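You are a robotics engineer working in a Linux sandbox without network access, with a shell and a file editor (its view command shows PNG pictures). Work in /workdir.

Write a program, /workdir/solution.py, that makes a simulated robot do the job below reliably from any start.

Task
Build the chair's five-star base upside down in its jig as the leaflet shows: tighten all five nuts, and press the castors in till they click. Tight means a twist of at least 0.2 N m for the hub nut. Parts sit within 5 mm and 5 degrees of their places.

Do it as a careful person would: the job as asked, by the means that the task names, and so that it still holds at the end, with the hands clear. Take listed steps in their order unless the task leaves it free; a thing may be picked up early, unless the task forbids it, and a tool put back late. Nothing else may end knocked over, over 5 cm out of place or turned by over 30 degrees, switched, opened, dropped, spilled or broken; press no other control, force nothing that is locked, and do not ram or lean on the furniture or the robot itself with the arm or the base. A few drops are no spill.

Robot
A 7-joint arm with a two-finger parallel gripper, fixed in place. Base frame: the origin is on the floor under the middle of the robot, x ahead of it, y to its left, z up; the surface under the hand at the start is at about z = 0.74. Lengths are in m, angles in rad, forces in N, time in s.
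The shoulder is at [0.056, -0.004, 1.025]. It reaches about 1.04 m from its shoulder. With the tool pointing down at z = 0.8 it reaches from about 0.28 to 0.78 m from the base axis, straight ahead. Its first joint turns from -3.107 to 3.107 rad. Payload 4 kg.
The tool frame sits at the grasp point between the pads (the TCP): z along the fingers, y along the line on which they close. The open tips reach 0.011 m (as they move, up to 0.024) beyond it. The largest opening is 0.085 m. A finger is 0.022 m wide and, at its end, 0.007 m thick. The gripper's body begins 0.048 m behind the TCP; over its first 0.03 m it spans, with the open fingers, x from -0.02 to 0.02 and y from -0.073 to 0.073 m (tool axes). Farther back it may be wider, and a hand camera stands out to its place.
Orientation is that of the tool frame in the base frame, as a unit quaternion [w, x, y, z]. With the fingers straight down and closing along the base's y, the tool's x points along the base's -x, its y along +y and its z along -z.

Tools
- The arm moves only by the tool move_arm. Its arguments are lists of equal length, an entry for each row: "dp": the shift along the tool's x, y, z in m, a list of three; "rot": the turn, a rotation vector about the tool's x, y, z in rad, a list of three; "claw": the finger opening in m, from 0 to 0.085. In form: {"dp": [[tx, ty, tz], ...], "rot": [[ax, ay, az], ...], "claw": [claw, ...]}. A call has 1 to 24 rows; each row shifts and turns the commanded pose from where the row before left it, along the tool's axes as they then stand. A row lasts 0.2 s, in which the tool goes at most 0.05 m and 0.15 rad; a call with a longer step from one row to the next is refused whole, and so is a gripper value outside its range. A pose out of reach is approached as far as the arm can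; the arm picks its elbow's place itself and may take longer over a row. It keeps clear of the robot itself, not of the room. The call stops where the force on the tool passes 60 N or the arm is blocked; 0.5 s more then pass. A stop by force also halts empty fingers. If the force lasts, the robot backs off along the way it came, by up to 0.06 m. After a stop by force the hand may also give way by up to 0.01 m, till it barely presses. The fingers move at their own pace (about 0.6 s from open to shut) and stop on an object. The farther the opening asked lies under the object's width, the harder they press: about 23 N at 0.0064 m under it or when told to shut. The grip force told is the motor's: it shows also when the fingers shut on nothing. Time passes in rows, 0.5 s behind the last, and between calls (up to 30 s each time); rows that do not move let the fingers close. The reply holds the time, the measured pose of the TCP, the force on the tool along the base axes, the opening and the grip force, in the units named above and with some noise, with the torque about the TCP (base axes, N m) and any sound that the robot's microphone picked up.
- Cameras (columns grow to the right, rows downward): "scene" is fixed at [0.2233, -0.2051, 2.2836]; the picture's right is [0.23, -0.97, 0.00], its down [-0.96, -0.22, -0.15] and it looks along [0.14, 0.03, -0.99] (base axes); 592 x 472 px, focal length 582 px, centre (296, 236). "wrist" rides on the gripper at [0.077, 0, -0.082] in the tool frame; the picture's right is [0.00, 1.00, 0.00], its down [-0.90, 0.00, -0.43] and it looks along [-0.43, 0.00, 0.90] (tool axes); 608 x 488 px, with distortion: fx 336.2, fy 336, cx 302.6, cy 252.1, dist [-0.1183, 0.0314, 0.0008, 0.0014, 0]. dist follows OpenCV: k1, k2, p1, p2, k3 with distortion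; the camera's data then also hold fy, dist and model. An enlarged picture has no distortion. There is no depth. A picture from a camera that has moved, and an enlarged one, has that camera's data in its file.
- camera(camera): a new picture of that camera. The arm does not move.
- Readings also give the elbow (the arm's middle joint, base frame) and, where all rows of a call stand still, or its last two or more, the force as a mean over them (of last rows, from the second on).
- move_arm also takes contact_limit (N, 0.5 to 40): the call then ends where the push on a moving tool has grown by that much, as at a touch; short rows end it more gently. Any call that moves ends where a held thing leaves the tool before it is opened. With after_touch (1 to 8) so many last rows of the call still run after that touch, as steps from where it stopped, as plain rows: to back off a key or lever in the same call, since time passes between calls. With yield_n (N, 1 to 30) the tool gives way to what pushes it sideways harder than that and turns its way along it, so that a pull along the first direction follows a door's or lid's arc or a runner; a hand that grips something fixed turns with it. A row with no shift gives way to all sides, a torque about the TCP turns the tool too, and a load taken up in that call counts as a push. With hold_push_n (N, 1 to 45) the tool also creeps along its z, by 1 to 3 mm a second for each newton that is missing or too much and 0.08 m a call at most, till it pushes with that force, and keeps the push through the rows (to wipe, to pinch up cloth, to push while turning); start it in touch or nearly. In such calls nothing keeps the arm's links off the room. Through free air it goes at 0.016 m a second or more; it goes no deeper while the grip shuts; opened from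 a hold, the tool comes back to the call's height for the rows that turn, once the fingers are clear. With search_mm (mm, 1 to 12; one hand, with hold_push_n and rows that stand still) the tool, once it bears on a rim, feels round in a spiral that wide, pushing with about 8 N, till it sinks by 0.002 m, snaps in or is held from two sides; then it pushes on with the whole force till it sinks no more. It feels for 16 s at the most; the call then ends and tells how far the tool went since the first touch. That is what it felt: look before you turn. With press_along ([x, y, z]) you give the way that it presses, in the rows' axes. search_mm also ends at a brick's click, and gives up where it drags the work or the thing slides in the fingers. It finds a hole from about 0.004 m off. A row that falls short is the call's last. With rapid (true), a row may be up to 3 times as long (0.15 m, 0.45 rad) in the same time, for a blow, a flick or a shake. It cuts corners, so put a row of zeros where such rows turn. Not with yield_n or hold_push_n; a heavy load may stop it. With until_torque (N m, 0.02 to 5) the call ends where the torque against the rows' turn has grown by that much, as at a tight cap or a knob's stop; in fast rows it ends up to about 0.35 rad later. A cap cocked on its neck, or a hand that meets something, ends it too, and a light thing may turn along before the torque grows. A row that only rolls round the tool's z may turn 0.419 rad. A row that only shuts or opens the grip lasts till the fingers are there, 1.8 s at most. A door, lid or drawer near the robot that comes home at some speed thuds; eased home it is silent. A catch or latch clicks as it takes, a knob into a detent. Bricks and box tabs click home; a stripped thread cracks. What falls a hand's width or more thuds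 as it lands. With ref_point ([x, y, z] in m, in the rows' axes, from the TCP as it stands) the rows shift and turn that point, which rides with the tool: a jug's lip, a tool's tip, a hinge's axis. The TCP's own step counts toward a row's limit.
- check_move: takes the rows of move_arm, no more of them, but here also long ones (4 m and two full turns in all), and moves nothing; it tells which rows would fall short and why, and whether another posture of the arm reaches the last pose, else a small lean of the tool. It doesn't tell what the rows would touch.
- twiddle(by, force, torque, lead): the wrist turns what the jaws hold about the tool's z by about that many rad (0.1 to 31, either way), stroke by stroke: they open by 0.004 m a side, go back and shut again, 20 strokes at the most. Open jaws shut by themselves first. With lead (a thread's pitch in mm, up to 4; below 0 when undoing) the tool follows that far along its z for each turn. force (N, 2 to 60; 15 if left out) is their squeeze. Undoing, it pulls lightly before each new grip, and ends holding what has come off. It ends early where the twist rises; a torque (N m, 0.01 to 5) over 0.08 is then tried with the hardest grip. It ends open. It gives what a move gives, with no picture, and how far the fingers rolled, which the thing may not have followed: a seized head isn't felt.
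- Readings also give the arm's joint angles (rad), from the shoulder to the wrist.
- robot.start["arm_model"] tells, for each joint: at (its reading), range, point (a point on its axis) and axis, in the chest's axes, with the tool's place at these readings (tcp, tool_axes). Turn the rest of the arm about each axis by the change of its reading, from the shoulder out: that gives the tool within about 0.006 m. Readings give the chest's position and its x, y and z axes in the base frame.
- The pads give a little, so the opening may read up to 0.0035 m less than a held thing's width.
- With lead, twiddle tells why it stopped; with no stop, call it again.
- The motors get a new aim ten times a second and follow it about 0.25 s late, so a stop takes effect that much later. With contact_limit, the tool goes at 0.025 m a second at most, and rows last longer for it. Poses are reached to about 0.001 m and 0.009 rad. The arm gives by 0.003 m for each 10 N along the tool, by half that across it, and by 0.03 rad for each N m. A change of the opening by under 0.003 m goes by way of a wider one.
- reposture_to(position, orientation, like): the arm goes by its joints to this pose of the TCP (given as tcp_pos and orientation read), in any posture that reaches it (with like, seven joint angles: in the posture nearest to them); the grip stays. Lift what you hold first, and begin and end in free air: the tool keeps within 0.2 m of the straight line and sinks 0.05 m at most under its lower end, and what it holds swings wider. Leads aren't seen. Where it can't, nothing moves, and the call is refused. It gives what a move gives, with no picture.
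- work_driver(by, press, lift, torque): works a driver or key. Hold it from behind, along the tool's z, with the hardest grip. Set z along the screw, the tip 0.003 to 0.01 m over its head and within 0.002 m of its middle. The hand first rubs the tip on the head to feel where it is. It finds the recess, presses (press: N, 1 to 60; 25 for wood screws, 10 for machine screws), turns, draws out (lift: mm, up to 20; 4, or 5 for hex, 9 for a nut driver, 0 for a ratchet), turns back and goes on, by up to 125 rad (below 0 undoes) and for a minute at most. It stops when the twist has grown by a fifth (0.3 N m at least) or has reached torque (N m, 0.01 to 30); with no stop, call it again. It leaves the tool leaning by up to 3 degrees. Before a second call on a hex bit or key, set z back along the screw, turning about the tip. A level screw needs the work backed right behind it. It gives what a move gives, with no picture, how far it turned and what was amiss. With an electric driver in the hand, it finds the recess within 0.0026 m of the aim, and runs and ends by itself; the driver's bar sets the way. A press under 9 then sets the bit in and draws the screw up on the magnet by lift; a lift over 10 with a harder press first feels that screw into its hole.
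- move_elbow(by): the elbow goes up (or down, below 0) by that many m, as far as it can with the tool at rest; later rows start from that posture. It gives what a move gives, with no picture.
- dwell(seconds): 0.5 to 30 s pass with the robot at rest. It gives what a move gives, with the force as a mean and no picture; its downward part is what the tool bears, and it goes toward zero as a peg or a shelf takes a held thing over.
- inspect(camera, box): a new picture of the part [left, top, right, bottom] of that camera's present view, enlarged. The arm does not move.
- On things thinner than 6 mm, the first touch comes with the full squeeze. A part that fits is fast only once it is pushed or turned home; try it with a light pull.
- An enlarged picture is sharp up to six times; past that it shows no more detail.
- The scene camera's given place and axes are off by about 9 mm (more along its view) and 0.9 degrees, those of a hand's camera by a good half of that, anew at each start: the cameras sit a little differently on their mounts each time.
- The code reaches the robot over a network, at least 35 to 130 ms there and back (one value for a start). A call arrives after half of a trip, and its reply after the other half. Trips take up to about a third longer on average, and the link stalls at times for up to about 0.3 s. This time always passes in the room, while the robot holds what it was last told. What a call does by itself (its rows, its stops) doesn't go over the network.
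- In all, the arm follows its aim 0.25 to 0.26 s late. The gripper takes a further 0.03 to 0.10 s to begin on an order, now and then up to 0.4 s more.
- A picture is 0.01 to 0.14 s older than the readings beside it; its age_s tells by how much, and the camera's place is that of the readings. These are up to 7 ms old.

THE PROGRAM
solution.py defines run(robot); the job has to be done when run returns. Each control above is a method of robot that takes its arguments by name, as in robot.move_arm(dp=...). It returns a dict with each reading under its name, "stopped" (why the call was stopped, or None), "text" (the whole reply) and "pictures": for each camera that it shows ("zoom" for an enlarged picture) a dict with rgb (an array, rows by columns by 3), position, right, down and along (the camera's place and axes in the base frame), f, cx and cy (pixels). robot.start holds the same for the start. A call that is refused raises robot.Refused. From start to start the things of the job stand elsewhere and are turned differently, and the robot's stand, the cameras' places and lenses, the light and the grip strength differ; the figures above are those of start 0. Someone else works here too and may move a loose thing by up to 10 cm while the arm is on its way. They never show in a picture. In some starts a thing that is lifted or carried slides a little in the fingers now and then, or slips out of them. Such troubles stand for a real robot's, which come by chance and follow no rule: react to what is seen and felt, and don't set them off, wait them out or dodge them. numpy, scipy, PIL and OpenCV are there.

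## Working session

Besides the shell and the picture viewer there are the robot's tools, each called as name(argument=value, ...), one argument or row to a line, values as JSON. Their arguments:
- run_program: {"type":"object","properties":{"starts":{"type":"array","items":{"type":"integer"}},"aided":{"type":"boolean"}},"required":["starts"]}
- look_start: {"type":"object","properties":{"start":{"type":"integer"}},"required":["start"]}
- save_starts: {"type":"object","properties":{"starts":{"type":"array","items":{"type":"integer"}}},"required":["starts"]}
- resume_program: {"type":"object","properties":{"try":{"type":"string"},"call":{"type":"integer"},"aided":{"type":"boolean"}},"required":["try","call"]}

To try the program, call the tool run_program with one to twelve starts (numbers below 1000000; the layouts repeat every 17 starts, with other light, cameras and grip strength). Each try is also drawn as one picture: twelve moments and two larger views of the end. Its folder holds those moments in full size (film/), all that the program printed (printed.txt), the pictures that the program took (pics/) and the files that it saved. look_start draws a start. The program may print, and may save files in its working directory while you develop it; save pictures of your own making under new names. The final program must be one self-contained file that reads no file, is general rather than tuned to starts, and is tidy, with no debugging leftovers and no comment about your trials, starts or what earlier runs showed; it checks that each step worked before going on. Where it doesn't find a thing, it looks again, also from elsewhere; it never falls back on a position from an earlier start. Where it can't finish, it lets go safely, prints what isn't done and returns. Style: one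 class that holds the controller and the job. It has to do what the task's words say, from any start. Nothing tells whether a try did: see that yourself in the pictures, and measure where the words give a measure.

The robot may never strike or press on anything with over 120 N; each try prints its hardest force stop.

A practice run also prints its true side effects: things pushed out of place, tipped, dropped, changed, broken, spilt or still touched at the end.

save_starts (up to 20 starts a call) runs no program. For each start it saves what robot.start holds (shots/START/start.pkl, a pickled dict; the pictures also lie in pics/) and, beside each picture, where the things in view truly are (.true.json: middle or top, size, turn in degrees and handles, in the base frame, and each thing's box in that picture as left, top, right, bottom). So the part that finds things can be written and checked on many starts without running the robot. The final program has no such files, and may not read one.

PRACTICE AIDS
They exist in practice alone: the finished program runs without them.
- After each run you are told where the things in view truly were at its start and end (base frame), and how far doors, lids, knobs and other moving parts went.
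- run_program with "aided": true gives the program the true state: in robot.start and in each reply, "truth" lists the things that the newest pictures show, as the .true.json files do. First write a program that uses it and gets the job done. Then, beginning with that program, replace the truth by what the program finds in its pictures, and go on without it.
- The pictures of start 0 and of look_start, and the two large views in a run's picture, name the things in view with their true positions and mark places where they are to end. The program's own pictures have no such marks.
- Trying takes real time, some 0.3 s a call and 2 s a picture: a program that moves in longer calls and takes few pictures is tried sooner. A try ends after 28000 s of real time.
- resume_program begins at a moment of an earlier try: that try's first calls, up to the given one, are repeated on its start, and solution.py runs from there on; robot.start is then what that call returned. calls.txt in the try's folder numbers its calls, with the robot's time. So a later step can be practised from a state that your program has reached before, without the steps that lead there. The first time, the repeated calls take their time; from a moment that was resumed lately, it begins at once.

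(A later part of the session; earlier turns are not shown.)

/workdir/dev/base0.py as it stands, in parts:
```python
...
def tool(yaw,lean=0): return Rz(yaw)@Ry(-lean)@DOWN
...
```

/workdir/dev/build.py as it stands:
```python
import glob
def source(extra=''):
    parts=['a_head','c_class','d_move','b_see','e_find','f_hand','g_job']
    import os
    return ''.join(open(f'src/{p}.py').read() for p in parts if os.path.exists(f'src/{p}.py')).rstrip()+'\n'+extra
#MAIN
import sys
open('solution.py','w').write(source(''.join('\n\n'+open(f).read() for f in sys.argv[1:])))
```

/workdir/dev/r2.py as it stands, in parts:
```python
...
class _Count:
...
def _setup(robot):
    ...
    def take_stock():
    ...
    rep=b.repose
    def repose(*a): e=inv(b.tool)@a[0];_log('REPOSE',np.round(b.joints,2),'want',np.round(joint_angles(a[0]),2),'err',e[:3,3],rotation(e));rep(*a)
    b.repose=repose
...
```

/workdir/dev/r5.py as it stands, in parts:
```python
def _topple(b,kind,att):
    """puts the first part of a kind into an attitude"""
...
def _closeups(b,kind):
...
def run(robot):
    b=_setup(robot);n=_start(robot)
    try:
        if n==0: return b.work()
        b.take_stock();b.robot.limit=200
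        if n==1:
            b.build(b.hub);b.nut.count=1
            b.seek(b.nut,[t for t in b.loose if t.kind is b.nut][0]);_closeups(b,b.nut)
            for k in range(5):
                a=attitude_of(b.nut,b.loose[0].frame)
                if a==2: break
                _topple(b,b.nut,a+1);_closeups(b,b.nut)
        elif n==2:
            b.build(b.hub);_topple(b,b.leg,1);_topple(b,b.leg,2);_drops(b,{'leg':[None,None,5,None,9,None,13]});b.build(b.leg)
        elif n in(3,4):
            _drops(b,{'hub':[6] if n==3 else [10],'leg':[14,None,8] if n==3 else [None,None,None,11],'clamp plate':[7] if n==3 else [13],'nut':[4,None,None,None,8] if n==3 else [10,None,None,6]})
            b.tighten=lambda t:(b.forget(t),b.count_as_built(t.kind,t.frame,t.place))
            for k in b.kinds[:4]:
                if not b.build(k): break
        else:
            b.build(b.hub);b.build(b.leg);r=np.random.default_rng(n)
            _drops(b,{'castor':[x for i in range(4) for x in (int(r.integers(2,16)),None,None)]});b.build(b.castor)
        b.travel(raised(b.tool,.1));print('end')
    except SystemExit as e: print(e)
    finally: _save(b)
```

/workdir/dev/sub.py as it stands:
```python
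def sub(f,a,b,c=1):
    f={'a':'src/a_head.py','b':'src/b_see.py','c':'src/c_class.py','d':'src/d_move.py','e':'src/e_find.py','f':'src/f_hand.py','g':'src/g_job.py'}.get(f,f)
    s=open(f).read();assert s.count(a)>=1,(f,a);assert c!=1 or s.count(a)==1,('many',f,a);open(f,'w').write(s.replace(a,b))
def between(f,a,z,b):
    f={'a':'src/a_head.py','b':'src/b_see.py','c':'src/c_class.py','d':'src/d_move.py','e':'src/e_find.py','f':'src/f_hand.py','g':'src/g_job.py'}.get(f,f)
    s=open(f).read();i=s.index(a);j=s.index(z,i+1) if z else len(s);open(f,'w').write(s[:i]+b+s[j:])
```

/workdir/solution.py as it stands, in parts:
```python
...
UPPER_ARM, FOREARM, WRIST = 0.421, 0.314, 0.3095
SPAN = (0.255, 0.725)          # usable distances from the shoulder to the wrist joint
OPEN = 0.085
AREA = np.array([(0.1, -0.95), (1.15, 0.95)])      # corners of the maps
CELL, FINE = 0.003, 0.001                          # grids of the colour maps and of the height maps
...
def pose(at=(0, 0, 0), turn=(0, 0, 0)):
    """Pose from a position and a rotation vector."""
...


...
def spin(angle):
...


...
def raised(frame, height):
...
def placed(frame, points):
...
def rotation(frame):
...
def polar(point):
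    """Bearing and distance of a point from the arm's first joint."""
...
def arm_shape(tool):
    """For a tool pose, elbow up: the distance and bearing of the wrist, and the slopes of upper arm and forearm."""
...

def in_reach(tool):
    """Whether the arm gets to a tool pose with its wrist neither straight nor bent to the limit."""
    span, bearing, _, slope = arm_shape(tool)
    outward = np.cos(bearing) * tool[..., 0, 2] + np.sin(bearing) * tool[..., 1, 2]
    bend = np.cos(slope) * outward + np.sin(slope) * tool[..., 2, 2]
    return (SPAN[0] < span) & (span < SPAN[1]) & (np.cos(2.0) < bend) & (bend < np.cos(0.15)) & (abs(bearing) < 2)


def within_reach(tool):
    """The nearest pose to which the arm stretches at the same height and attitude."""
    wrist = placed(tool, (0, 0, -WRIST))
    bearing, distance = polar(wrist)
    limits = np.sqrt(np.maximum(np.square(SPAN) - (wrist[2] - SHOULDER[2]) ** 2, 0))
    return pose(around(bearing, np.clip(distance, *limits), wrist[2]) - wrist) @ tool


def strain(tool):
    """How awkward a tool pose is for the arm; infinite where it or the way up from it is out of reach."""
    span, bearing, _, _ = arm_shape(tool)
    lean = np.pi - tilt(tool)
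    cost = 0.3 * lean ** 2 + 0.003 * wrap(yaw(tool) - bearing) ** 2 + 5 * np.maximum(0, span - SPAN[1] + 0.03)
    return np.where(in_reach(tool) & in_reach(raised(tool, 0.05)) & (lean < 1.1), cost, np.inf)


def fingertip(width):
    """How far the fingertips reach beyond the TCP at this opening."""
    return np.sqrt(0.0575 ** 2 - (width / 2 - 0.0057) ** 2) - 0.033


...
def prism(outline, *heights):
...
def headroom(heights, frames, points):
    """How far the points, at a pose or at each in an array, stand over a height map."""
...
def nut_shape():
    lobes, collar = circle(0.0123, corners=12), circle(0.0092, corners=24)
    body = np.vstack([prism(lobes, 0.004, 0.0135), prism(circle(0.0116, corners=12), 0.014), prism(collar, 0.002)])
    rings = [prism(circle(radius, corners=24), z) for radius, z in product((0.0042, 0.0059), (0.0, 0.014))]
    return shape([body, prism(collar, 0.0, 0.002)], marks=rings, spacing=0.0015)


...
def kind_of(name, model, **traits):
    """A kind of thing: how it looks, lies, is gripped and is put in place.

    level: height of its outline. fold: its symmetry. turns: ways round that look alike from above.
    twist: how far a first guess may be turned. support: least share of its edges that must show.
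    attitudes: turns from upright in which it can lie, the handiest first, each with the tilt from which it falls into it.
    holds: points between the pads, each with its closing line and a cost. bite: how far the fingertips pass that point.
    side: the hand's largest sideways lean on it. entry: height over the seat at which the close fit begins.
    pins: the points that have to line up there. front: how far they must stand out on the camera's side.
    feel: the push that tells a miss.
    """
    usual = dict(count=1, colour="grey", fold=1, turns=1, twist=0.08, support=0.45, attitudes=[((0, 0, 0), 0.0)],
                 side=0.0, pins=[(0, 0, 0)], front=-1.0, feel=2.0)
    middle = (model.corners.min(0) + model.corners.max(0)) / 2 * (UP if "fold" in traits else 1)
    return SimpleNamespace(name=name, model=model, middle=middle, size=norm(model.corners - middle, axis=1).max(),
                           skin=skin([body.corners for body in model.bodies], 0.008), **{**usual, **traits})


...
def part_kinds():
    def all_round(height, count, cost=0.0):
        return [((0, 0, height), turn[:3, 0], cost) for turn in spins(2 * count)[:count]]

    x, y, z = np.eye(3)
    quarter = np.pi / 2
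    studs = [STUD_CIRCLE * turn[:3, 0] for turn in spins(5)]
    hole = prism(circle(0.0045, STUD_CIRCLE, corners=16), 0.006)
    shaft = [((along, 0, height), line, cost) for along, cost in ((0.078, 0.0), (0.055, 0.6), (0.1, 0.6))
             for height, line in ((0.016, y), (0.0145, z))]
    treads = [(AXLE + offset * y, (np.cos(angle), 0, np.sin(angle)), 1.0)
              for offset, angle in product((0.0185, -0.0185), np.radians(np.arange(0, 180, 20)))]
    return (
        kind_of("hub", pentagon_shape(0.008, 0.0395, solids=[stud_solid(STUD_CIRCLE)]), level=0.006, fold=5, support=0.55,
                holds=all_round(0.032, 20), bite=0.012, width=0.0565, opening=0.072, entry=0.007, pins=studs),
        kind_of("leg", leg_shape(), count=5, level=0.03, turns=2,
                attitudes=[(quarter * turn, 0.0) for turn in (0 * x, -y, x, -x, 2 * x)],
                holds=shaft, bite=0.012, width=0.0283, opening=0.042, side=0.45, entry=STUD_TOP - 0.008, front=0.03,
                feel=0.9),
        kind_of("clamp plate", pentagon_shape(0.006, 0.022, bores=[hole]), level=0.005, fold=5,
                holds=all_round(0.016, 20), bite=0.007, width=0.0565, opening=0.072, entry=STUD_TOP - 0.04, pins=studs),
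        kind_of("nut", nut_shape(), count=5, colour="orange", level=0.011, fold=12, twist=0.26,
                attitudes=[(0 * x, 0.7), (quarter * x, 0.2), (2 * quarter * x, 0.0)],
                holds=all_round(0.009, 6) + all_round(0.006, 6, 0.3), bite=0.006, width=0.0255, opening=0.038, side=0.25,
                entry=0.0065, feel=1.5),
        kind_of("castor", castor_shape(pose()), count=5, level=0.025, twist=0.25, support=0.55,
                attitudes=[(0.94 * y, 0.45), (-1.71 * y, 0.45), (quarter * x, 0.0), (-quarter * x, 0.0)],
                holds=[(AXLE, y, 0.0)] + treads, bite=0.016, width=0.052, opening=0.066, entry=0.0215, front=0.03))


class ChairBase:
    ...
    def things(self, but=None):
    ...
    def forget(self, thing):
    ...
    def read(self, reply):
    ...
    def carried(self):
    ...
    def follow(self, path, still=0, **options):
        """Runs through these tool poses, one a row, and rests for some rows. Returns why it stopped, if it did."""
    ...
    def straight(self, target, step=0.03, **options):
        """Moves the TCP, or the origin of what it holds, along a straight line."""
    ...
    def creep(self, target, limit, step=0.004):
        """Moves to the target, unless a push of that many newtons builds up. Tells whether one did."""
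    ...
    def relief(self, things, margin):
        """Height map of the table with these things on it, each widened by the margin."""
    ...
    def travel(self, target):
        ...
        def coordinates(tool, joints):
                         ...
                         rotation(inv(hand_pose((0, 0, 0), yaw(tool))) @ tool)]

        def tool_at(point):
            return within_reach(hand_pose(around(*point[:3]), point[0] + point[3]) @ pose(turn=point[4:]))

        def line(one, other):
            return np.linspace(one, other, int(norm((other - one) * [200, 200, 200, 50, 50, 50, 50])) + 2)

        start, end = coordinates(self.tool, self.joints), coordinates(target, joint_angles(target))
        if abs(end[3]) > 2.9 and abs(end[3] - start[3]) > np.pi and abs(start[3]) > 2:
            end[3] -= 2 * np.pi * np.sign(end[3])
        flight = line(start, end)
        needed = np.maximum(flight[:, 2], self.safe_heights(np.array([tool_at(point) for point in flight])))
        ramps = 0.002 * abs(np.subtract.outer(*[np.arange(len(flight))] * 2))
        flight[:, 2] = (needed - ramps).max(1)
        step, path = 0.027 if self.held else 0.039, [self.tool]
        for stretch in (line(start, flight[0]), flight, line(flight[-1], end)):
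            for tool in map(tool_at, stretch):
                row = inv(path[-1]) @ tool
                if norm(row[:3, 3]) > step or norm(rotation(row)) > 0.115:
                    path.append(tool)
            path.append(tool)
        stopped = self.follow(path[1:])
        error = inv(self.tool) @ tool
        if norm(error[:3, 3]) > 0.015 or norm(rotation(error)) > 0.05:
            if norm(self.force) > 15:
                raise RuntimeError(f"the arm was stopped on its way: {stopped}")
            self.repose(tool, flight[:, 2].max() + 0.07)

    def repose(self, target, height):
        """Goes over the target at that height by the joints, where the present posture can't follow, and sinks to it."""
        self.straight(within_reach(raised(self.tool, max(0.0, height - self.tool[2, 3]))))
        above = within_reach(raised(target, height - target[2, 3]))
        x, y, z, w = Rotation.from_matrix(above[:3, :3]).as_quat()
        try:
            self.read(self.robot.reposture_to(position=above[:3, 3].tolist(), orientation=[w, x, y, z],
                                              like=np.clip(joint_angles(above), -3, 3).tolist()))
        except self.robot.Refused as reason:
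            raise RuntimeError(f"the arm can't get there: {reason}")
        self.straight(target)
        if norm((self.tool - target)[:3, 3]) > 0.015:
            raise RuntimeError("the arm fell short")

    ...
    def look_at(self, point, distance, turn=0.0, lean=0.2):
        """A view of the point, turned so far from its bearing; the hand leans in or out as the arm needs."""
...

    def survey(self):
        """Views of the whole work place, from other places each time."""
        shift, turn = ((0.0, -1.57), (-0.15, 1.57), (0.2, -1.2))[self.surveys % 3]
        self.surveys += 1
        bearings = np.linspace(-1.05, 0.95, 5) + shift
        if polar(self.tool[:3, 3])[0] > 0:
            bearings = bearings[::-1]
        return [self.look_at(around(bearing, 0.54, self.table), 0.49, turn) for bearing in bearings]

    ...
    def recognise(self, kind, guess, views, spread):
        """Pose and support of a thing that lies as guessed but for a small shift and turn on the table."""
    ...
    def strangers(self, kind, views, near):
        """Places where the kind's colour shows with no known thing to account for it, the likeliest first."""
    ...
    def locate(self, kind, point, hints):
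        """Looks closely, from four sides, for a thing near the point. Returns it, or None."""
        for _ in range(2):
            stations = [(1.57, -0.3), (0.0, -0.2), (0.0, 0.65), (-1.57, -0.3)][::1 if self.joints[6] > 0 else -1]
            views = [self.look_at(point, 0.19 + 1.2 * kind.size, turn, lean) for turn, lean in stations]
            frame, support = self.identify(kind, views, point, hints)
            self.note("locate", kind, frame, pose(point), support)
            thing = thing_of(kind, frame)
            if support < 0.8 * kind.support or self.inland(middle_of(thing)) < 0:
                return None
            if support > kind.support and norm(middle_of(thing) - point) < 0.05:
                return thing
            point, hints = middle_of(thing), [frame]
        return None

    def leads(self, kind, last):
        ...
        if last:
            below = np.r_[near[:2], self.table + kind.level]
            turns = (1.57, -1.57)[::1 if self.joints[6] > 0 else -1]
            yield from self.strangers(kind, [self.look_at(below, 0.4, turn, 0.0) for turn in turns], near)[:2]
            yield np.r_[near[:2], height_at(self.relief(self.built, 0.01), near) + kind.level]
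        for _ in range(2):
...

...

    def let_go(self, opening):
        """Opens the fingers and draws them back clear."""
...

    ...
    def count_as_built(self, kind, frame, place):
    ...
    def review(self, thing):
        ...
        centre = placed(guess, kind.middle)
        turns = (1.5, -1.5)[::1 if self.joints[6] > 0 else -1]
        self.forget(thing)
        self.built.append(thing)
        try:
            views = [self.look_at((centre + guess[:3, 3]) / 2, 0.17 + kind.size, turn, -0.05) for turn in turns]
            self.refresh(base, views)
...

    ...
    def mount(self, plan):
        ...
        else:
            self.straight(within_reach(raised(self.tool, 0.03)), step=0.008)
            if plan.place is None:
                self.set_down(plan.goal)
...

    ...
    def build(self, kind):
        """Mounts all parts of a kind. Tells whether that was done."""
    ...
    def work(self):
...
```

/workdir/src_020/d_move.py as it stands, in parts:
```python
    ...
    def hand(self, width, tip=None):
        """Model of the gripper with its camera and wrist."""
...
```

```bash
cd /workdir && cp -r src src_022 && python3 - <<'EOF'
exec(open('dev/sub.py').read())
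between('a','def in_reach(tool):','def within_reach','''def wrist_bend(tool):
    """The way the fingers point, along the forearm and upwards from it."""
    _, bearing, _, slope = arm_shape(tool)
    outward, upward = np.cos(bearing) * tool[..., 0, 2] + np.sin(bearing) * tool[..., 1, 2], tool[..., 2, 2]
    return np.cos(slope) * outward + np.sin(slope) * upward, np.cos(slope) * upward - np.sin(slope) * outward


def in_reach(tool):
    """Whether the arm gets to a tool pose with its wrist neither straight nor bent to the limit."""
    span, bearing, _, _ = arm_shape(tool)
    along = wrist_bend(tool)[0]
    return (SPAN[0] < span) & (span < SPAN[1]) & (np.cos(2.0) < along) & (along < np.cos(0.15)) & (abs(bearing) < 2)


''')
sub('a','''    return np.where(in_reach(tool) & in_reach(raised(tool, 0.05))''','''    cost += 2 * np.maximum(0, wrist_bend(tool)[1] + 0.3)
    return np.where(in_reach(tool) & in_reach(raised(tool, 0.05))''')
sub('a','''def fingertip(width):''','''def burden(tool, weight):
    """Torque on the shoulder at a tool pose, with a load of that weight in the hand."""
    _, _, upper, lower = arm_shape(tool)
    elbow = UPPER_ARM * np.cos(upper)
    return 19.4 * elbow + 19.6 * (elbow + FOREARM * np.cos(lower)) + (11.1 + weight) * polar(tool[:3, 3])[1]


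def fingertip(width):''')
sub('a','''OPEN = 0.085
''','''STRENGTH = 34.5                # the shoulder's usable torque
OPEN = 0.085
''')
sub('a','side=0.0, pins=[(0, 0, 0)], front=-1.0, feel=2.0)','side=0.0, pins=[(0, 0, 0)], front=-1.0, feel=2.0, weight=2.0)')
sub('a','entry=0.007, pins=studs),','entry=0.007, pins=studs,\n                weight=6.0),')
sub('f','''    def let_go(self, opening):''','''    def lift(self):
        """Lifts the held thing clear. Where the arm is stretched too far for its weight, it is first slid nearer."""
        kind, heights = self.held.kind, self.relief(self.things(), 0.004)
        while burden(self.tool, kind.weight) > STRENGTH:
            bearing = polar(self.tool[:3, 3])[0]
            steps = [pose(-0.03 * spin(bearing + swerve)[:3, 0]) for swerve in (0.0, 0.5, -0.5, 1.0, -1.0)]
            steps = [step for step in steps if headroom(heights, step @ self.carried().frame, kind.skin) > -0.002]
            if not steps or self.creep(steps[0] @ self.tool, 14, step=0.01):
                break
        self.straight(within_reach(raised(self.tool, 0.03)), step=0.008)

    def let_go(self, opening):''')
sub('g','''            self.straight(within_reach(raised(self.tool, 0.03)), step=0.008)
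''','''            self.lift()
''')
between('d','''        stopped = self.follow(path[1:])''','''    def repose''','''        if abs(self.joints[4]) < 1.9:
            stopped = self.follow(path[1:])
            if not stopped and not self.is_at(tool):
                stopped = self.straight(tool)
            if self.is_at(tool):
                return
            if norm(self.force) > 15:
                raise RuntimeError(f"the arm was stopped on its way: {stopped}")
        self.repose(tool, flight[:, 2].max() + 0.07)

    def is_at(self, target):
        error = inv(self.tool) @ target
        return norm(error[:3, 3]) < 0.015 and norm(rotation(error)) < 0.05

''')
sub('d','''        if norm((self.tool - target)[:3, 3]) > 0.015:
''','''        if not self.is_at(target):
''')
sub('d','''        start, end = coordinates(self.tool''','''        if abs(self.joints[2]) > 0.8:
            self.read(self.robot.move_elbow(by=0.2))
        start, end = coordinates(self.tool''')
sub('e','''            stations = [(1.57, -0.3), (0.0, -0.2), (0.0, 0.65), (-1.57, -0.3)][::1 if self.joints[6] > 0 else -1]
            views = [self.look_at(point, 0.19 + 1.2 * kind.size, turn, lean) for turn, lean in stations]
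''','''            views = self.views_round(point, 0.19 + 1.2 * kind.size, (2.3, 0.8, -0.8, -2.3), -0.3)
''')
sub('e','''    def survey(self):''','''    def views_round(self, point, distance, turns, lean):
        """Views of a point with these turns, beginning at the end that is nearer for the wrist."""
        return [self.look_at(point, distance, turn, lean) for turn in turns[::1 if self.joints[6] > 0 else -1]]

    def survey(self):''')
between('e','''            below = np.r_[near[:2]''','''            yield np.r_[near[:2], height_at''','''            views = self.views_round(np.r_[near[:2], self.table + kind.level], 0.4, (1.57, -1.57), 0.0)
            frame, support = self.recognise(kind, last.frame, views, 0.008)
            if support > kind.support:
                yield placed(frame, kind.middle)
            yield from self.strangers(kind, views, near)[:2]
''')
sub('g','''        turns = (1.5, -1.5)[::1 if self.joints[6] > 0 else -1]
''','')
sub('g','''views = [self.look_at((centre + guess[:3, 3]) / 2, 0.17 + kind.size, turn, -0.05) for turn in turns]''','''views = self.views_round((centre + guess[:3, 3]) / 2, 0.17 + kind.size, (1.5, -1.5), -0.05)''')
sub('a','''marks=rings, spacing=0.0015)''','''marks=rings + [prism(collar, 0.0)], spacing=0.0015)''')
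sub('dev/r5.py','b.take_stock();b.robot.limit=200','b.take_stock();b.robot.limit=1100')
sub('dev/r5.py','''                _topple(b,b.nut,a+1);_closeups(b,b.nut)
''','''                _topple(b,b.nut,a+1)
            b.tighten=lambda t:(b.forget(t),b.count_as_built(t.kind,t.frame,t.place))
            b.build(b.nut)
''')
sub('dev/r5.py',''';_closeups(b,b.nut)
            for k''','''
            for k''')
sub('dev/r5.py','if n==0: return b.work()','if n==0: b.robot.limit=2200;return b.work()')
EOF
python3 dev/build.py dev/hash.py dev/r2.py dev/r5.py && python3 -c "import ast;ast.parse(open('solution.py').read())"; cat dev/hash.py | cut -c1-300; ls runs | tail -30; grep -c . runs/020*/printed.txt | head; tail -n 2 runs/020*/calls.txt | head -40
```

```text
_THUMBS=np.array([[136, 155, 167, 114, 152, 149, 157, 176, 168, 200, 196, 184, 130, 147, 143, 117, 125, 123, 134, 156, 163, 135, 162, 160, 157, 184, 174, 166, 190, 178, 99, 131, 130, 88, 114, 111, 113, 126, 119, 144, 169, 166, 179, 196, 183, 194, 205, 193, 110, 137, 136, 80, 99, 95, 109, 107, 94, 10
def _start(robot): return int(norm(_THUMBS-cv2.resize(robot.start['pictures']['scene']['rgb'],(6,5),interpolation=cv2.INTER_AREA).ravel(),axis=1).argmin())
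007_start0
008_start0
009_start0
010_start0
011_start0
012_start0
013_start0
014_start0
015_start0
016_start0
016_start2
017_start0
018_start0
018_start2
018_start5
019_start2
020_start1
020_start10
020_start2
020_start3
020_start4
020_start5
020_start6
020_start7
020_start8
020_start9
021_start1
021_start3
022_start1
022_start3
runs/020_start1/printed.txt:1
runs/020_start10/printed.txt:2
runs/020_start2/printed.txt:10
runs/020_start3/printed.txt:3
runs/020_start4/printed.txt:8
runs/020_start5/printed.txt:10
runs/020_start6/printed.txt:6
runs/020_start7/printed.txt:4
runs/020_start8/printed.txt:3
runs/020_start9/printed.txt:2
==> runs/020_start1/calls.txt <==
756 1972.8 s camera
757 1974.8 s move_arm

==> runs/020_start10/calls.txt <==
743 1975.0 s camera
744 1977.0 s move_arm

==> runs/020_start2/calls.txt <==
884 2306.1 s camera
885 2308.1 s move_arm

==> runs/020_start3/calls.txt <==
778 2019.2 s camera
779 2021.2 s move_arm

==> runs/020_start4/calls.txt <==
752 2027.2 s camera
753 2030.8 s move_arm

==> runs/020_start5/calls.txt <==
877 2254.0 s camera
878 2256.1 s move_arm

==> runs/020_start6/calls.txt <==
749 2000.5 s camera
750 2002.6 s move_arm

==> runs/020_start7/calls.txt <==
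788 2045.4 s camera
789 2051.2 s move_arm

==> runs/020_start8/calls.txt <==
809 2049.4 s camera
810 2051.3 s move_arm

==> runs/020_start9/calls.txt <==
902 2164.5 s camera
903 2166.5 s move_arm
```

```bash
cd /workdir && sed -i 's/b.robot.limit=2200/b.robot.limit=1100/' dev/r5.py && python3 dev/build.py dev/hash.py dev/r2.py dev/r5.py
```

```text
(no output)
```

run_program(
  starts=[0,1,2,3,5],
  aided=true,
)

```text
start 0: the program ran to its end; ended at 1106 s after 447 calls; force stops 0; side effects: none; picture: runs/023_start0/film.png
truly, at the start (base frame, m): base hub middle [0.717, -0.482, 0.769], turned -51.0 degrees; clamp plate middle [0.473, -0.608, 0.751], turned -92.0 degrees; chair leg middle [0.397, 0.238, 0.759], turned 87.0 degrees; chair leg middle [0.457, 0.294, 0.759], turned 92.0 degrees; chair leg middle [0.522, 0.296, 0.759], turned 93.0 degrees; chair leg middle [0.597, 0.274, 0.759], turned 92.0 degrees; chair leg middle [0.738, 0.19, 0.759], turned 117.0 degrees; hub nut middle [0.282, -0.036, 0.747], turned -74.0 degrees; twin castor middle [0.33, -0.367, 0.791], turned -5.0 degrees; hub nut middle [0.431, 0.09, 0.747], turned -83.0 degrees; twin castor middle [0.33, -0.445, 0.791], turned 0.0 degrees; hub nut middle [0.292, 0.078, 0.747], turned -107.0 degrees; twin castor middle [0.33, -0.523, 0.791], turned 5.0 degrees; hub nut middle [0.401, 0.026, 0.747], turned -83.0 degrees; twin castor middle [0.33, -0.607, 0.791], turned -5.0 degrees; hub nut middle [0.346, 0.09, 0.747], turned -101.0 degrees
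truly, at the end (base frame, m): base hub middle [0.582, -0.154, 0.782], turned 54.0 degrees; clamp plate middle [0.573, -0.156, 0.803], turned -18.0 degrees; chair leg middle [0.407, -0.151, 0.779], turned -179.0 degrees; chair leg middle [0.523, 0.01, 0.779], turned 108.0 degrees; chair leg middle [0.524, -0.309, 0.779], turned -108.0 degrees; chair leg middle [0.711, -0.05, 0.779], turned 36.0 degrees; chair leg middle [0.712, -0.249, 0.779], turned -36.0 degrees; hub nut middle [0.282, -0.036, 0.747], turned -74.0 degrees; twin castor middle [0.33, -0.367, 0.791], turned -5.0 degrees; hub nut middle [0.629, -0.111, 0.805], turned -120.0 degrees; twin castor middle [0.33, -0.445, 0.791], turned 0.0 degrees; twin castor middle [0.33, -0.523, 0.791], turned 5.0 degrees; hub nut middle [0.51, -0.15, 0.805], turned -124.0 degrees; twin castor middle [0.33, -0.607, 0.791], turned -5.0 degrees; hub nut middle [0.629, -0.189, 0.809], turned 69.0 degrees; twin castor middle [0.33, -0.685, 0.791], turned 0.0 degrees
1106 #448 sim time limit

start 1: the program ran to its end; ended at 319 s after 159 calls; force stops 0; side effects: none; picture: runs/023_start1/film.png
truly, at the start (base frame, m): base hub middle [0.714, -0.505, 0.769], turned -118.0 degrees; clamp plate middle [0.483, -0.634, 0.751], turned -85.0 degrees; chair leg middle [0.353, 0.34, 0.759], turned 87.0 degrees; chair leg middle [0.448, 0.337, 0.759], turned 87.0 degrees; chair leg middle [0.521, 0.273, 0.759], turned 91.0 degrees; chair leg middle [0.614, 0.27, 0.759], turned 97.0 degrees; chair leg middle [0.737, 0.243, 0.759], turned 60.0 degrees; hub nut middle [0.413, 0.03, 0.747], turned -100.0 degrees; twin castor middle [0.33, -0.367, 0.791], turned -5.0 degrees; hub nut middle [0.293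, 0.018, 0.747], turned -126.0 degrees; twin castor middle [0.33, -0.445, 0.791], turned 0.0 degrees; hub nut middle [0.384, -0.025, 0.747], turned -101.0 degrees; twin castor middle [0.33, -0.523, 0.791], turned 5.0 degrees; hub nut middle [0.394, 0.162, 0.747], turned -69.0 degrees; twin castor middle [0.33, -0.607, 0.791], turned -5.0 degrees; hub nut middle [0.296, 0.251, 0.747], turned -78.0 degrees
truly, at the end (base frame, m): base hub middle [0.573, -0.156, 0.781], turned -18.0 degrees; clamp plate middle [0.483, -0.634, 0.751], turned -85.0 degrees; chair leg middle [0.353, 0.34, 0.759], turned 87.0 degrees; chair leg middle [0.448, 0.337, 0.759], turned 87.0 degrees; chair leg middle [0.521, 0.273, 0.759], turned 91.0 degrees; chair leg middle [0.614, 0.27, 0.759], turned 97.0 degrees; chair leg middle [0.737, 0.243, 0.759], turned 60.0 degrees; hub nut middle [0.413, 0.03, 0.747], turned -100.0 degrees; twin castor middle [0.33, -0.367, 0.791], turned -5.0 degrees; hub nut middle [0.293, 0.018, 0.747], turned -126.0 degrees; twin castor middle [0.33, -0.445, 0.791], turned 0.0 degrees; hub nut middle [0.384, -0.025, 0.747], turned -101.0 degrees; twin castor middle [0.33, -0.523, 0.791], turned 5.0 degrees; hub nut middle [0.629, -0.11, 0.812], turned 50.0 degrees; twin castor middle [0.33, -0.607, 0.791], turned -5.0 degrees; hub nut middle [0.296, 0.251, 0.747], turned -78.0 degrees
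319 #159 end

start 2: the program ran to its end; ended at 1101 s after 423 calls; force stops 0; side effects: none; picture: runs/023_start2/film.png
truly, at the start (base frame, m): base hub middle [0.723, -0.332, 0.769], turned -113.0 degrees; clamp plate middle [0.485, -0.383, 0.751], turned -99.0 degrees; chair leg middle [0.369, 0.531, 0.759], turned 87.0 degrees; chair leg middle [0.424, 0.507, 0.759], turned 90.0 degrees; chair leg middle [0.511, 0.524, 0.759], turned 88.0 degrees; chair leg middle [0.606, 0.396, 0.759], turned 84.0 degrees; chair leg middle [0.734, 0.39, 0.759], turned 97.0 degrees; hub nut middle [0.311, 0.136, 0.747], turned -96.0 degrees; twin castor middle [0.33, -0.167, 0.791], turned -5.0 degrees; hub nut middle [0.409, 0.113, 0.747], turned -83.0 degrees; twin castor middle [0.33, -0.245, 0.791], turned 0.0 degrees; hub nut middle [0.301, 0.286, 0.747], turned -58.0 degrees; twin castor middle [0.33, -0.323, 0.791], turned 5.0 degrees; hub nut middle [0.341, 0.351, 0.747], turned -74.0 degrees; twin castor middle [0.33, -0.407, 0.791], turned -5.0 degrees; hub nut middle [0.308, 0.412, 0.747], turned -67.0 degrees
truly, at the end (base frame, m): base hub middle [0.568, 0.05, 0.781], turned -91.0 degrees; clamp plate middle [0.485, -0.383, 0.751], turned -99.0 degrees; chair leg middle [0.369, 0.531, 0.759], turned 88.0 degrees; chair leg middle [0.445, 0.578, 0.755], turned -56.0 degrees; chair leg middle [0.712, -0.05, 0.779], turned -36.0 degrees; chair leg middle [0.523, 0.21, 0.779], turned 109.0 degrees; chair leg middle [0.711, 0.147, 0.779], turned 36.0 degrees; hub nut middle [0.311, 0.136, 0.747], turned -96.0 degrees; twin castor middle [0.33, -0.167, 0.791], turned -5.0 degrees; hub nut middle [0.409, 0.113, 0.747], turned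 -83.0 degrees; twin castor middle [0.33, -0.245, 0.791], turned 0.0 degrees; hub nut middle [0.301, 0.286, 0.747], turned -58.0 degrees; twin castor middle [0.33, -0.323, 0.791], turned 5.0 degrees; hub nut middle [0.341, 0.351, 0.747], turned -74.0 degrees; twin castor middle [0.33, -0.407, 0.791], turned -5.0 degrees; hub nut middle [0.308, 0.412, 0.747], turned -67.0 degrees
148 #66 no topple plan 1
148 #66 no topple plan 2
286 #149 leg: the leg slipped out of the fingers
414 #222 leg: the leg slipped out of the fingers
480 #242 leg: the leg is no longer where it was seen
744 #314 leg: the leg is no longer where it was seen
1101 #424 sim time limit

start 3: the program ran to its end; ended at 1100 s after 467 calls; force stops 0; side effects: star leg4 is still touched; picture: runs/023_start3/film.png
truly, at the start (base frame, m): base hub middle [0.699, -0.484, 0.769], turned -72.0 degrees; clamp plate middle [0.481, -0.608, 0.751], turned -96.0 degrees; chair leg middle [0.362, 0.307, 0.759], turned 89.0 degrees; chair leg middle [0.464, 0.307, 0.759], turned 85.0 degrees; chair leg middle [0.527, 0.317, 0.759], turned 87.0 degrees; chair leg middle [0.603, 0.325, 0.759], turned 99.0 degrees; chair leg middle [0.736, 0.287, 0.759], turned 86.0 degrees; hub nut middle [0.354, -0.073, 0.747], turned -100.0 degrees; twin castor middle [0.33, -0.367, 0.791], turned -5.0 degrees; hub nut middle [0.384, 0.03, 0.747], turned -67.0 degrees; twin castor middle [0.33, -0.445, 0.791], turned 0.0 degrees; hub nut middle [0.434, 0.018, 0.747], turned -88.0 degrees; twin castor middle [0.33, -0.523, 0.791], turned 5.0 degrees; hub nut middle [0.334, 0.02, 0.747], turned -68.0 degrees; twin castor middle [0.33, -0.607, 0.791], turned -5.0 degrees; hub nut middle [0.32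, 0.122, 0.747], turned -114.0 degrees
truly, at the end (base frame, m): base hub middle [0.568, -0.15, 0.781], turned -90.0 degrees; clamp plate middle [0.481, -0.608, 0.751], turned -96.0 degrees; chair leg middle [0.362, 0.307, 0.759], turned 89.0 degrees; chair leg middle [0.464, 0.307, 0.759], turned 85.0 degrees; chair leg middle [0.527, 0.317, 0.759], turned 87.0 degrees; chair leg middle [0.603, 0.325, 0.759], turned 99.0 degrees; chair leg middle [0.523, -0.31, 0.834], turned -109.0 degrees; hub nut middle [0.354, -0.073, 0.747], turned -100.0 degrees; twin castor middle [0.33, -0.367, 0.791], turned -5.0 degrees; hub nut middle [0.384, 0.03, 0.747], turned -67.0 degrees; twin castor middle [0.33, -0.445, 0.791], turned 0.0 degrees; hub nut middle [0.434, 0.018, 0.747], turned -88.0 degrees; twin castor middle [0.33, -0.523, 0.791], turned 5.0 degrees; hub nut middle [0.334, 0.02, 0.747], turned -68.0 degrees; twin castor middle [0.33, -0.607, 0.791], turned -5.0 degrees; hub nut middle [0.32, 0.122, 0.747], turned -114.0 degrees
100 #40 hub: the hub slipped out of the fingers
196 #90 leg: the leg is no longer where it was seen
268 #123 leg: the leg slipped out of the fingers
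419 #189 leg: the leg is no longer where it was seen
502 #225 leg: the leg slipped out of the fingers
716 #295 leg: the arm can't get there: it found no way there; nothing moved
746 #300 leg: the arm can't get there: it found no way there; nothing moved
877 #332 leg: the arm can't get there: it found no way there; nothing moved
980 #378 leg: the arm can't get there: it found no way there; nothing moved
983 #382 leg: the arm can't get there: it found no way there; nothing moved
986 #386 leg: the arm can't get there: it found no way there; nothing moved
989 #390 leg: the arm can't get there: it found no way there; nothing moved
992 #394 leg: the arm can't get there: it found no way there; nothing moved
995 #398 leg: the arm can't get there: it found no way there; nothing moved
998 #402 leg: the arm can't get there: it found no way there; nothing moved
1001 #406 leg: the arm can't get there: it found no way there; nothing moved
1004 #410 leg: the arm can't get there: it found no way there; nothing moved
1007 #414 leg: the arm can't get there: it found no way there; nothing moved
1010 #418 leg: the arm can't get there: it found no way there; nothing moved
1014 #422 leg: the arm can't get there: it found no way there; nothing moved
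1100 #468 sim time limit

start 5: the program ran to its end; ended at 1101 s after 585 calls; force stops 0; side effects: star castor1 is still touched; picture: runs/023_start5/film.png
truly, at the start (base frame, m): base hub middle [0.771, -0.504, 0.769], turned -58.0 degrees; clamp plate middle [0.513, -0.626, 0.751], turned -85.0 degrees; chair leg middle [0.356, 0.315, 0.759], turned 89.0 degrees; chair leg middle [0.414, 0.314, 0.759], turned 90.0 degrees; chair leg middle [0.529, 0.279, 0.759], turned 84.0 degrees; chair leg middle [0.619, 0.259, 0.759], turned 91.0 degrees; chair leg middle [0.704, 0.281, 0.759], turned 88.0 degrees; hub nut middle [0.3, -0.059, 0.747], turned -70.0 degrees; twin castor middle [0.33, -0.367, 0.791], turned -5.0 degrees; hub nut middle [0.373, -0.023, 0.747], turned -90.0 degrees; twin castor middle [0.33, -0.445, 0.791], turned 0.0 degrees; hub nut middle [0.377, 0.164, 0.747], turned -124.0 degrees; twin castor middle [0.33, -0.523, 0.791], turned 5.0 degrees; hub nut middle [0.279, 0.059, 0.747], turned -111.0 degrees; twin castor middle [0.33, -0.607, 0.791], turned -5.0 degrees; hub nut middle [0.281, 0.124, 0.747], turned -111.0 degrees
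truly, at the end (base frame, m): base hub middle [0.581, -0.155, 0.781], turned 54.0 degrees; clamp plate middle [0.513, -0.626, 0.751], turned -85.0 degrees; chair leg middle [0.406, -0.151, 0.779], turned 180.0 degrees; chair leg middle [0.524, 0.01, 0.779], turned 108.0 degrees; chair leg middle [0.523, -0.312, 0.779], turned -108.0 degrees; chair leg middle [0.711, -0.053, 0.779], turned 36.0 degrees; chair leg middle [0.711, -0.251, 0.779], turned -36.0 degrees; hub nut middle [0.3, -0.059, 0.747], turned -70.0 degrees; twin castor middle [0.33, -0.367, 0.791], turned -5.0 degrees; hub nut middle [0.373, -0.023, 0.747], turned -90.0 degrees; twin castor middle [0.489, 0.121, 0.843], turned 108.0 degrees; hub nut middle [0.377, 0.164, 0.747], turned -124.0 degrees; twin castor middle [0.486, -0.424, 0.821], turned -108.0 degrees; hub nut middle [0.279, 0.059, 0.747], turned -111.0 degrees; twin castor middle [0.807, 0.016, 0.821], turned 36.0 degrees; hub nut middle [0.281, 0.124, 0.747], turned -111.0 degrees
436 #256 castor: the castor slipped out of the fingers
673 #393 castor: the castor slipped out of the fingers
728 #412 castor: the castor is no longer where it was seen
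938 #512 castor: the castor slipped out of the fingers
1101 #586 sim time limit
```

```bash
cd /workdir && cut -c1-210 runs/023_start0/log.txt | grep -v '^.*lead  ' | head -120
```

```text
   59.9 #26 stock ['jig', "jig's fittings", 'leaflet', 'rack'] [1, 5, 1, 5, 5]
   85.4 #29 pick    hub    d [ 0.1 -2.1  0. ] r [0.    0.    0.004] 0.74 w 0.0722 
   85.4 #29 PLAN hub at [ 0.723 -0.477  0.77 ] att 0 cost 0.05 place 0 pinch [0.    0.    0.032] lean 0.42 -> att 0 at [ 0.576 -0.15   0.782] lean 0.42
  108.6 #46 grip    hub    d [-0.3  0.7  0.6] r [ 0.002  0.002 -0.006] 0.77 w 0.0577 
  130.5 #62 low     hub    d [ 0.1  0.2 -0.3] r [ 0.001  0.004 -0.005] -6.37 w 0.0577 
  142.8 #69 review  hub    d [-0.5  0.7 -0.6] r [-0.005  0.001 -0.002] 0.67 w 0.0726 
  147.6 #72 pick    leg    d [ 1.5 -0.5  0. ] r [0.    0.    0.005] 0.66 w 0.0417 
  147.6 #72 PLAN leg at [0.739 0.19  0.76 ] att 0 cost 0.07 place 4 pinch [0.078 0.    0.016] lean 0.06 -> att 0 at [ 0.711 -0.247  0.78 ] lean 0.06
  165.5 #82 grip    leg    d [-0.   0.9 -0.7] r [0.    0.013 0.003] 0.67 w 0.0279 
  165.5 #82 base    hub    d [ 0.1 -0.5  0. ] r [ 0.  0. -0.] 0.78 w 0.0279 
  182.0 #94 grip    leg    d [-0.1  0.   0.3] r [-0.    -0.002 -0.002] 0.67 w 0.0279 
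  187.2 #96 low     leg    d [ 0.3  0.2 -0.5] r [-0.002 -0.003 -0.003] -2.17 w 0.0279 
  200.5 #103 base    hub    d [ 0.  -0.3  0. ] r [0. 0. 0.] 0.81 w 0.0423 
  200.5 #103 review  leg    d [-0.4 -0.7 -1.3] r [-0.033 -0.007 -0.001] 0.62 w 0.0423 
  205.1 #105 pick    leg    d [ 0.6 -0.3  0. ] r [0.    0.    0.003] 0.68 w 0.0423 
  205.1 #105 PLAN leg at [0.597 0.274 0.76 ] att 0 cost 0.01 place 0 pinch [0.078 0.    0.016] lean 0.00 -> att 0 at [ 0.711 -0.05   0.78 ] lean 0.00
  225.8 #123 grip    leg    d [-0.8 -0.7 -1.8] r [-0.001  0.022 -0.005] 0.62 w 0.0279 
  225.8 #123 base    hub    d [0.7 0.4 0. ] r [0.    0.    0.002] 0.95 w 0.0279 
  242.6 #135 grip    leg    d [0.6 0.2 0.4] r [ 0.    -0.002 -0.   ] 0.66 w 0.0279 
  247.7 #137 low     leg    d [0.2 0.7 0.8] r [-0.007 -0.004  0.006] -2.67 w 0.0279 
  260.0 #144 base    hub    d [0.1 0.1 0. ] r [ 0.     0.    -0.001] 0.77 w 0.0426 
  260.0 #144 review  leg    d [-0.4  1.7 -0.5] r [ 0.024 -0.006 -0.001] 0.6 w 0.0426 
  267.2 #147 pick    leg    d [0.7 0.1 0. ] r [0.    0.    0.004] 0.72 w 0.0426 
  267.2 #147 PLAN leg at [0.523 0.296 0.76 ] att 0 cost 0.01 place 3 pinch [0.078 0.    0.016] lean 0.00 -> att 0 at [ 0.525 -0.309  0.78 ] lean 0.00
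  285.8 #160 grip    leg    d [ 1.4  1.  -0.1] r [ 0.001  0.004 -0.002] 0.62 w 0.0280 
  285.8 #160 base    hub    d [-1.1  1.   0. ] r [ 0.     0.    -0.004] 0.74 w 0.0280 
  305.9 #176 grip    leg    d [-0.4 -0.   0.1] r [-0.     0.002  0.001] 0.67 w 0.0280 
  310.9 #178 low     leg    d [0.2 0.2 0.2] r [-0.     0.003  0.005] -2.81 w 0.0280 
  322.6 #185 base    hub    d [-0.2 -0.   0. ] r [0.    0.    0.002] 0.69 w 0.0425 
  322.6 #185 review  leg    d [-0.   0.2 -0.6] r [ 0.006 -0.001  0.004] 0.71 w 0.0425 
  327.5 #187 pick    leg    d [0.3 0.2 0. ] r [0.    0.    0.003] 0.69 w 0.0425 
  327.5 #187 PLAN leg at [0.457 0.295 0.76 ] att 0 cost 0.01 place 1 pinch [0.078 0.    0.016] lean 0.00 -> att 0 at [0.522 0.011 0.78 ] lean 0.00
  342.6 #199 grip    leg    d [ 0.5 -1.2 -0. ] r [-0.     0.006 -0.008] 0.64 w 0.0280 
  342.6 #199 base    hub    d [ 0.9 -0.3  0. ] r [0.    0.    0.004] 0.98 w 0.0280 
  355.8 #207 grip    leg    d [ 0.4  0.6 -0. ] r [0.001 0.004 0.003] 0.67 w 0.0280 
  360.9 #209 low     leg    d [-0.2  0.1  0.7] r [-0.001  0.004 -0.004] -2.24 w 0.0280 
  372.6 #216 base    hub    d [ 0.4 -0.1  0. ] r [ 0.     0.    -0.005] 0.75 w 0.0422 
  372.6 #216 review  leg    d [-0.1  0.6 -0.7] r [ 0.015 -0.006  0.   ] 0.7 w 0.0422 
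  382.4 #220 pick    leg    d [0.2 0.2 0. ] r [0.    0.    0.003] 0.71 w 0.0422 
  382.4 #220 PLAN leg at [0.398 0.238 0.76 ] att 0 cost 0.01 place 2 pinch [0.078 0.    0.016] lean 0.00 -> att 0 at [ 0.408 -0.15   0.78 ] lean 0.00
  400.4 #234 grip    leg    d [ 1.6 -0.3 -0. ] r [-0.001  0.027 -0.003] 0.69 w 0.0281 
  400.4 #234 base    hub    d [-0.8  0.2  0. ] r [0.    0.    0.001] 0.96 w 0.0281 
  416.3 #245 grip    leg    d [-0.1  0.2 -1.3] r [ 0.     0.017 -0.   ] 0.67 w 0.0281 
  421.4 #247 low     leg    d [-0.4 -0.4 -0.3] r [ 0.003 -0.004  0.004] -1.67 w 0.0281 
  434.3 #254 base    hub    d [-0.1  0.   0. ] r [ 0.     0.    -0.003] 0.73 w 0.0423 
  434.3 #254 review  leg    d [-0.6 -1.4 -1.5] r [ 0.052 -0.01   0.009] 0.59 w 0.0423 
  440.2 #257 pick    clamp plate d [-0.2 -1.5  0. ] r [0.    0.    0.002] 0.79 w 0.0724 
  440.2 #257 PLAN clamp plate at [ 0.481 -0.608  0.752] att 0 cost 0.01 place 0 pinch [0.    0.    0.016] lean 0.18 -> att 0 at [ 0.575 -0.148  0.804] lean 0.18
  455.6 #267 grip    clamp plate d [1.7 0.2 0.9] r [ 0.002  0.005 -0.017] 0.89 w 0.0561 
  455.6 #267 base    hub    d [0. 0. 0.] r [ 0.  0. -0.] 0.0 w 0.0561 
  477.7 #283 low     clamp plate d [0.6 0.2 0.6] r [-0.004  0.005 -0.001] -2.38 w 0.0561 
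  490.8 #290 base    hub    d [0.3 0.6 0. ] r [ 0.     0.    -0.003] 0.58 w 0.0720 
  490.8 #290 review  clamp plate d [-0.   0.6 -0.8] r [-0.006  0.003  0.008] 0.84 w 0.0720 
  497.4 #293 pick    nut    d [-0.   0.2  0. ] r [ 0.     0.    -0.143] 0.74 w 0.0379 
  497.4 #293 PLAN nut at [0.431 0.089 0.748] att 0 cost 0.00 place 0 pinch [0.    0.    0.009] lean 0.00 -> att 0 at [ 0.629 -0.109  0.812] lean 0.00
  510.7 #303 grip    nut    d [-0.2 -0.2  0.1] r [-0.     0.006  0.008] 0.83 w 0.0253 
  510.7 #303 base    hub    d [-0.1 -1.3  0. ] r [0.    0.    0.009] 0.71 w 0.0253 
  530.2 #317 low     nut    d [ 0.1 -0.2  0.7] r [0.001 0.    0.   ] 2.15 w 0.0253 
  601.4 #325 twiddle nut    d [ 0.  -0.6 24.3] r [1.521 2.745 0.018] (15.882, None) w 0.0402 
  677.9 #332 twiddle nut    d [-0.3 -0.5 21.6] r [1.524 2.744 0.015] (31.59, None) w 0.0387 
  730.2 #338 twiddle nut    d [-0.6 -0.  21.2] r [ 2.355 -2.068  0.013] (38.1, 'the twist at the wrist rose to the torque asked for') w 0.0396 
  742.3 #345 base    hub    d [ 0.7 -0.3  0. ] r [ 0.     0.    -0.001] 0.82 w 0.0385 
  742.3 #345 review  nut    d [ 0.8 -0.1  0.7] r [ 0.013 -0.018  0.153] 0.84 w 0.0385 
  746.5 #347 pick    nut    d [ 1.9 -0.3  0. ] r [ 0.    0.   -0.07] 0.77 w 0.0385 
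  746.5 #347 PLAN nut at [0.401 0.026 0.748] att 0 cost 0.00 place 2 pinch [0.    0.    0.009] lean 0.00 -> att 0 at [ 0.51  -0.15   0.812] lean 0.00
  759.9 #358 grip    nut    d [-0.2 -0.4  0.2] r [0.    0.015 0.008] 0.88 w 0.0252 
  759.9 #358 base    hub    d [0.2 0.3 0. ] r [0.    0.    0.005] 0.56 w 0.0252 
  779.6 #372 low     nut    d [-0.1  0.1  0.8] r [-0.003  0.005  0.   ] 2.26 w 0.0252 
  856.8 #386 twiddle nut    d [-1.3 -0.  24.7] r [ 2.848 -1.316 -0.   ] (16.232, None) w 0.0390 
  934.1 #394 twiddle nut    d [-1. -0. 20.] r [ 2.845 -1.319 -0.003] (31.939999999999998, None) w 0.0388 
  979.7 #402 twiddle nut    d [-0.9 -0.2 19.4] r [ 3.122  0.292 -0.003] (37.559999999999995, 'the twist at the wrist rose to the torque asked for') w 0.0397 
  994.2 #410 base    hub    d [-0.5  0.4  0. ] r [ 0.     0.    -0.005] 0.8 w 0.0375 
  994.2 #410 review  nut    d [-0.5  0.2  0.5] r [-0.014  0.005  0.193] 0.86 w 0.0375 
  998.1 #412 pick    nut    d [0.7 0.  0. ] r [0.    0.    0.017] 0.77 w 0.0375 
  998.1 #412 PLAN nut at [0.347 0.09  0.748] att 0 cost 0.00 place 4 pinch [0.    0.    0.009] lean 0.06 -> att 0 at [ 0.629 -0.187  0.812] lean 0.06
 1014.6 #424 grip    nut    d [-0.5 -0.1  0. ] r [ 0.    -0.002 -0.002] 0.81 w 0.0255 
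 1014.6 #424 base    hub    d [ 0.6 -1.   0. ] r [ 0.     0.    -0.005] 0.63 w 0.0255 
 1033.3 #437 low     nut    d [-0.2 -0.1  1. ] r [-0.001  0.002 -0.   ] 3.83 w 0.0255 
 1106.3 #447 twiddle nut    d [-0.4 -0.2 23.5] r [ 0.478 -3.104 -0.003] (15.708, None) w 0.0391 
 1106.3 #448 PRINT sim time limit
```

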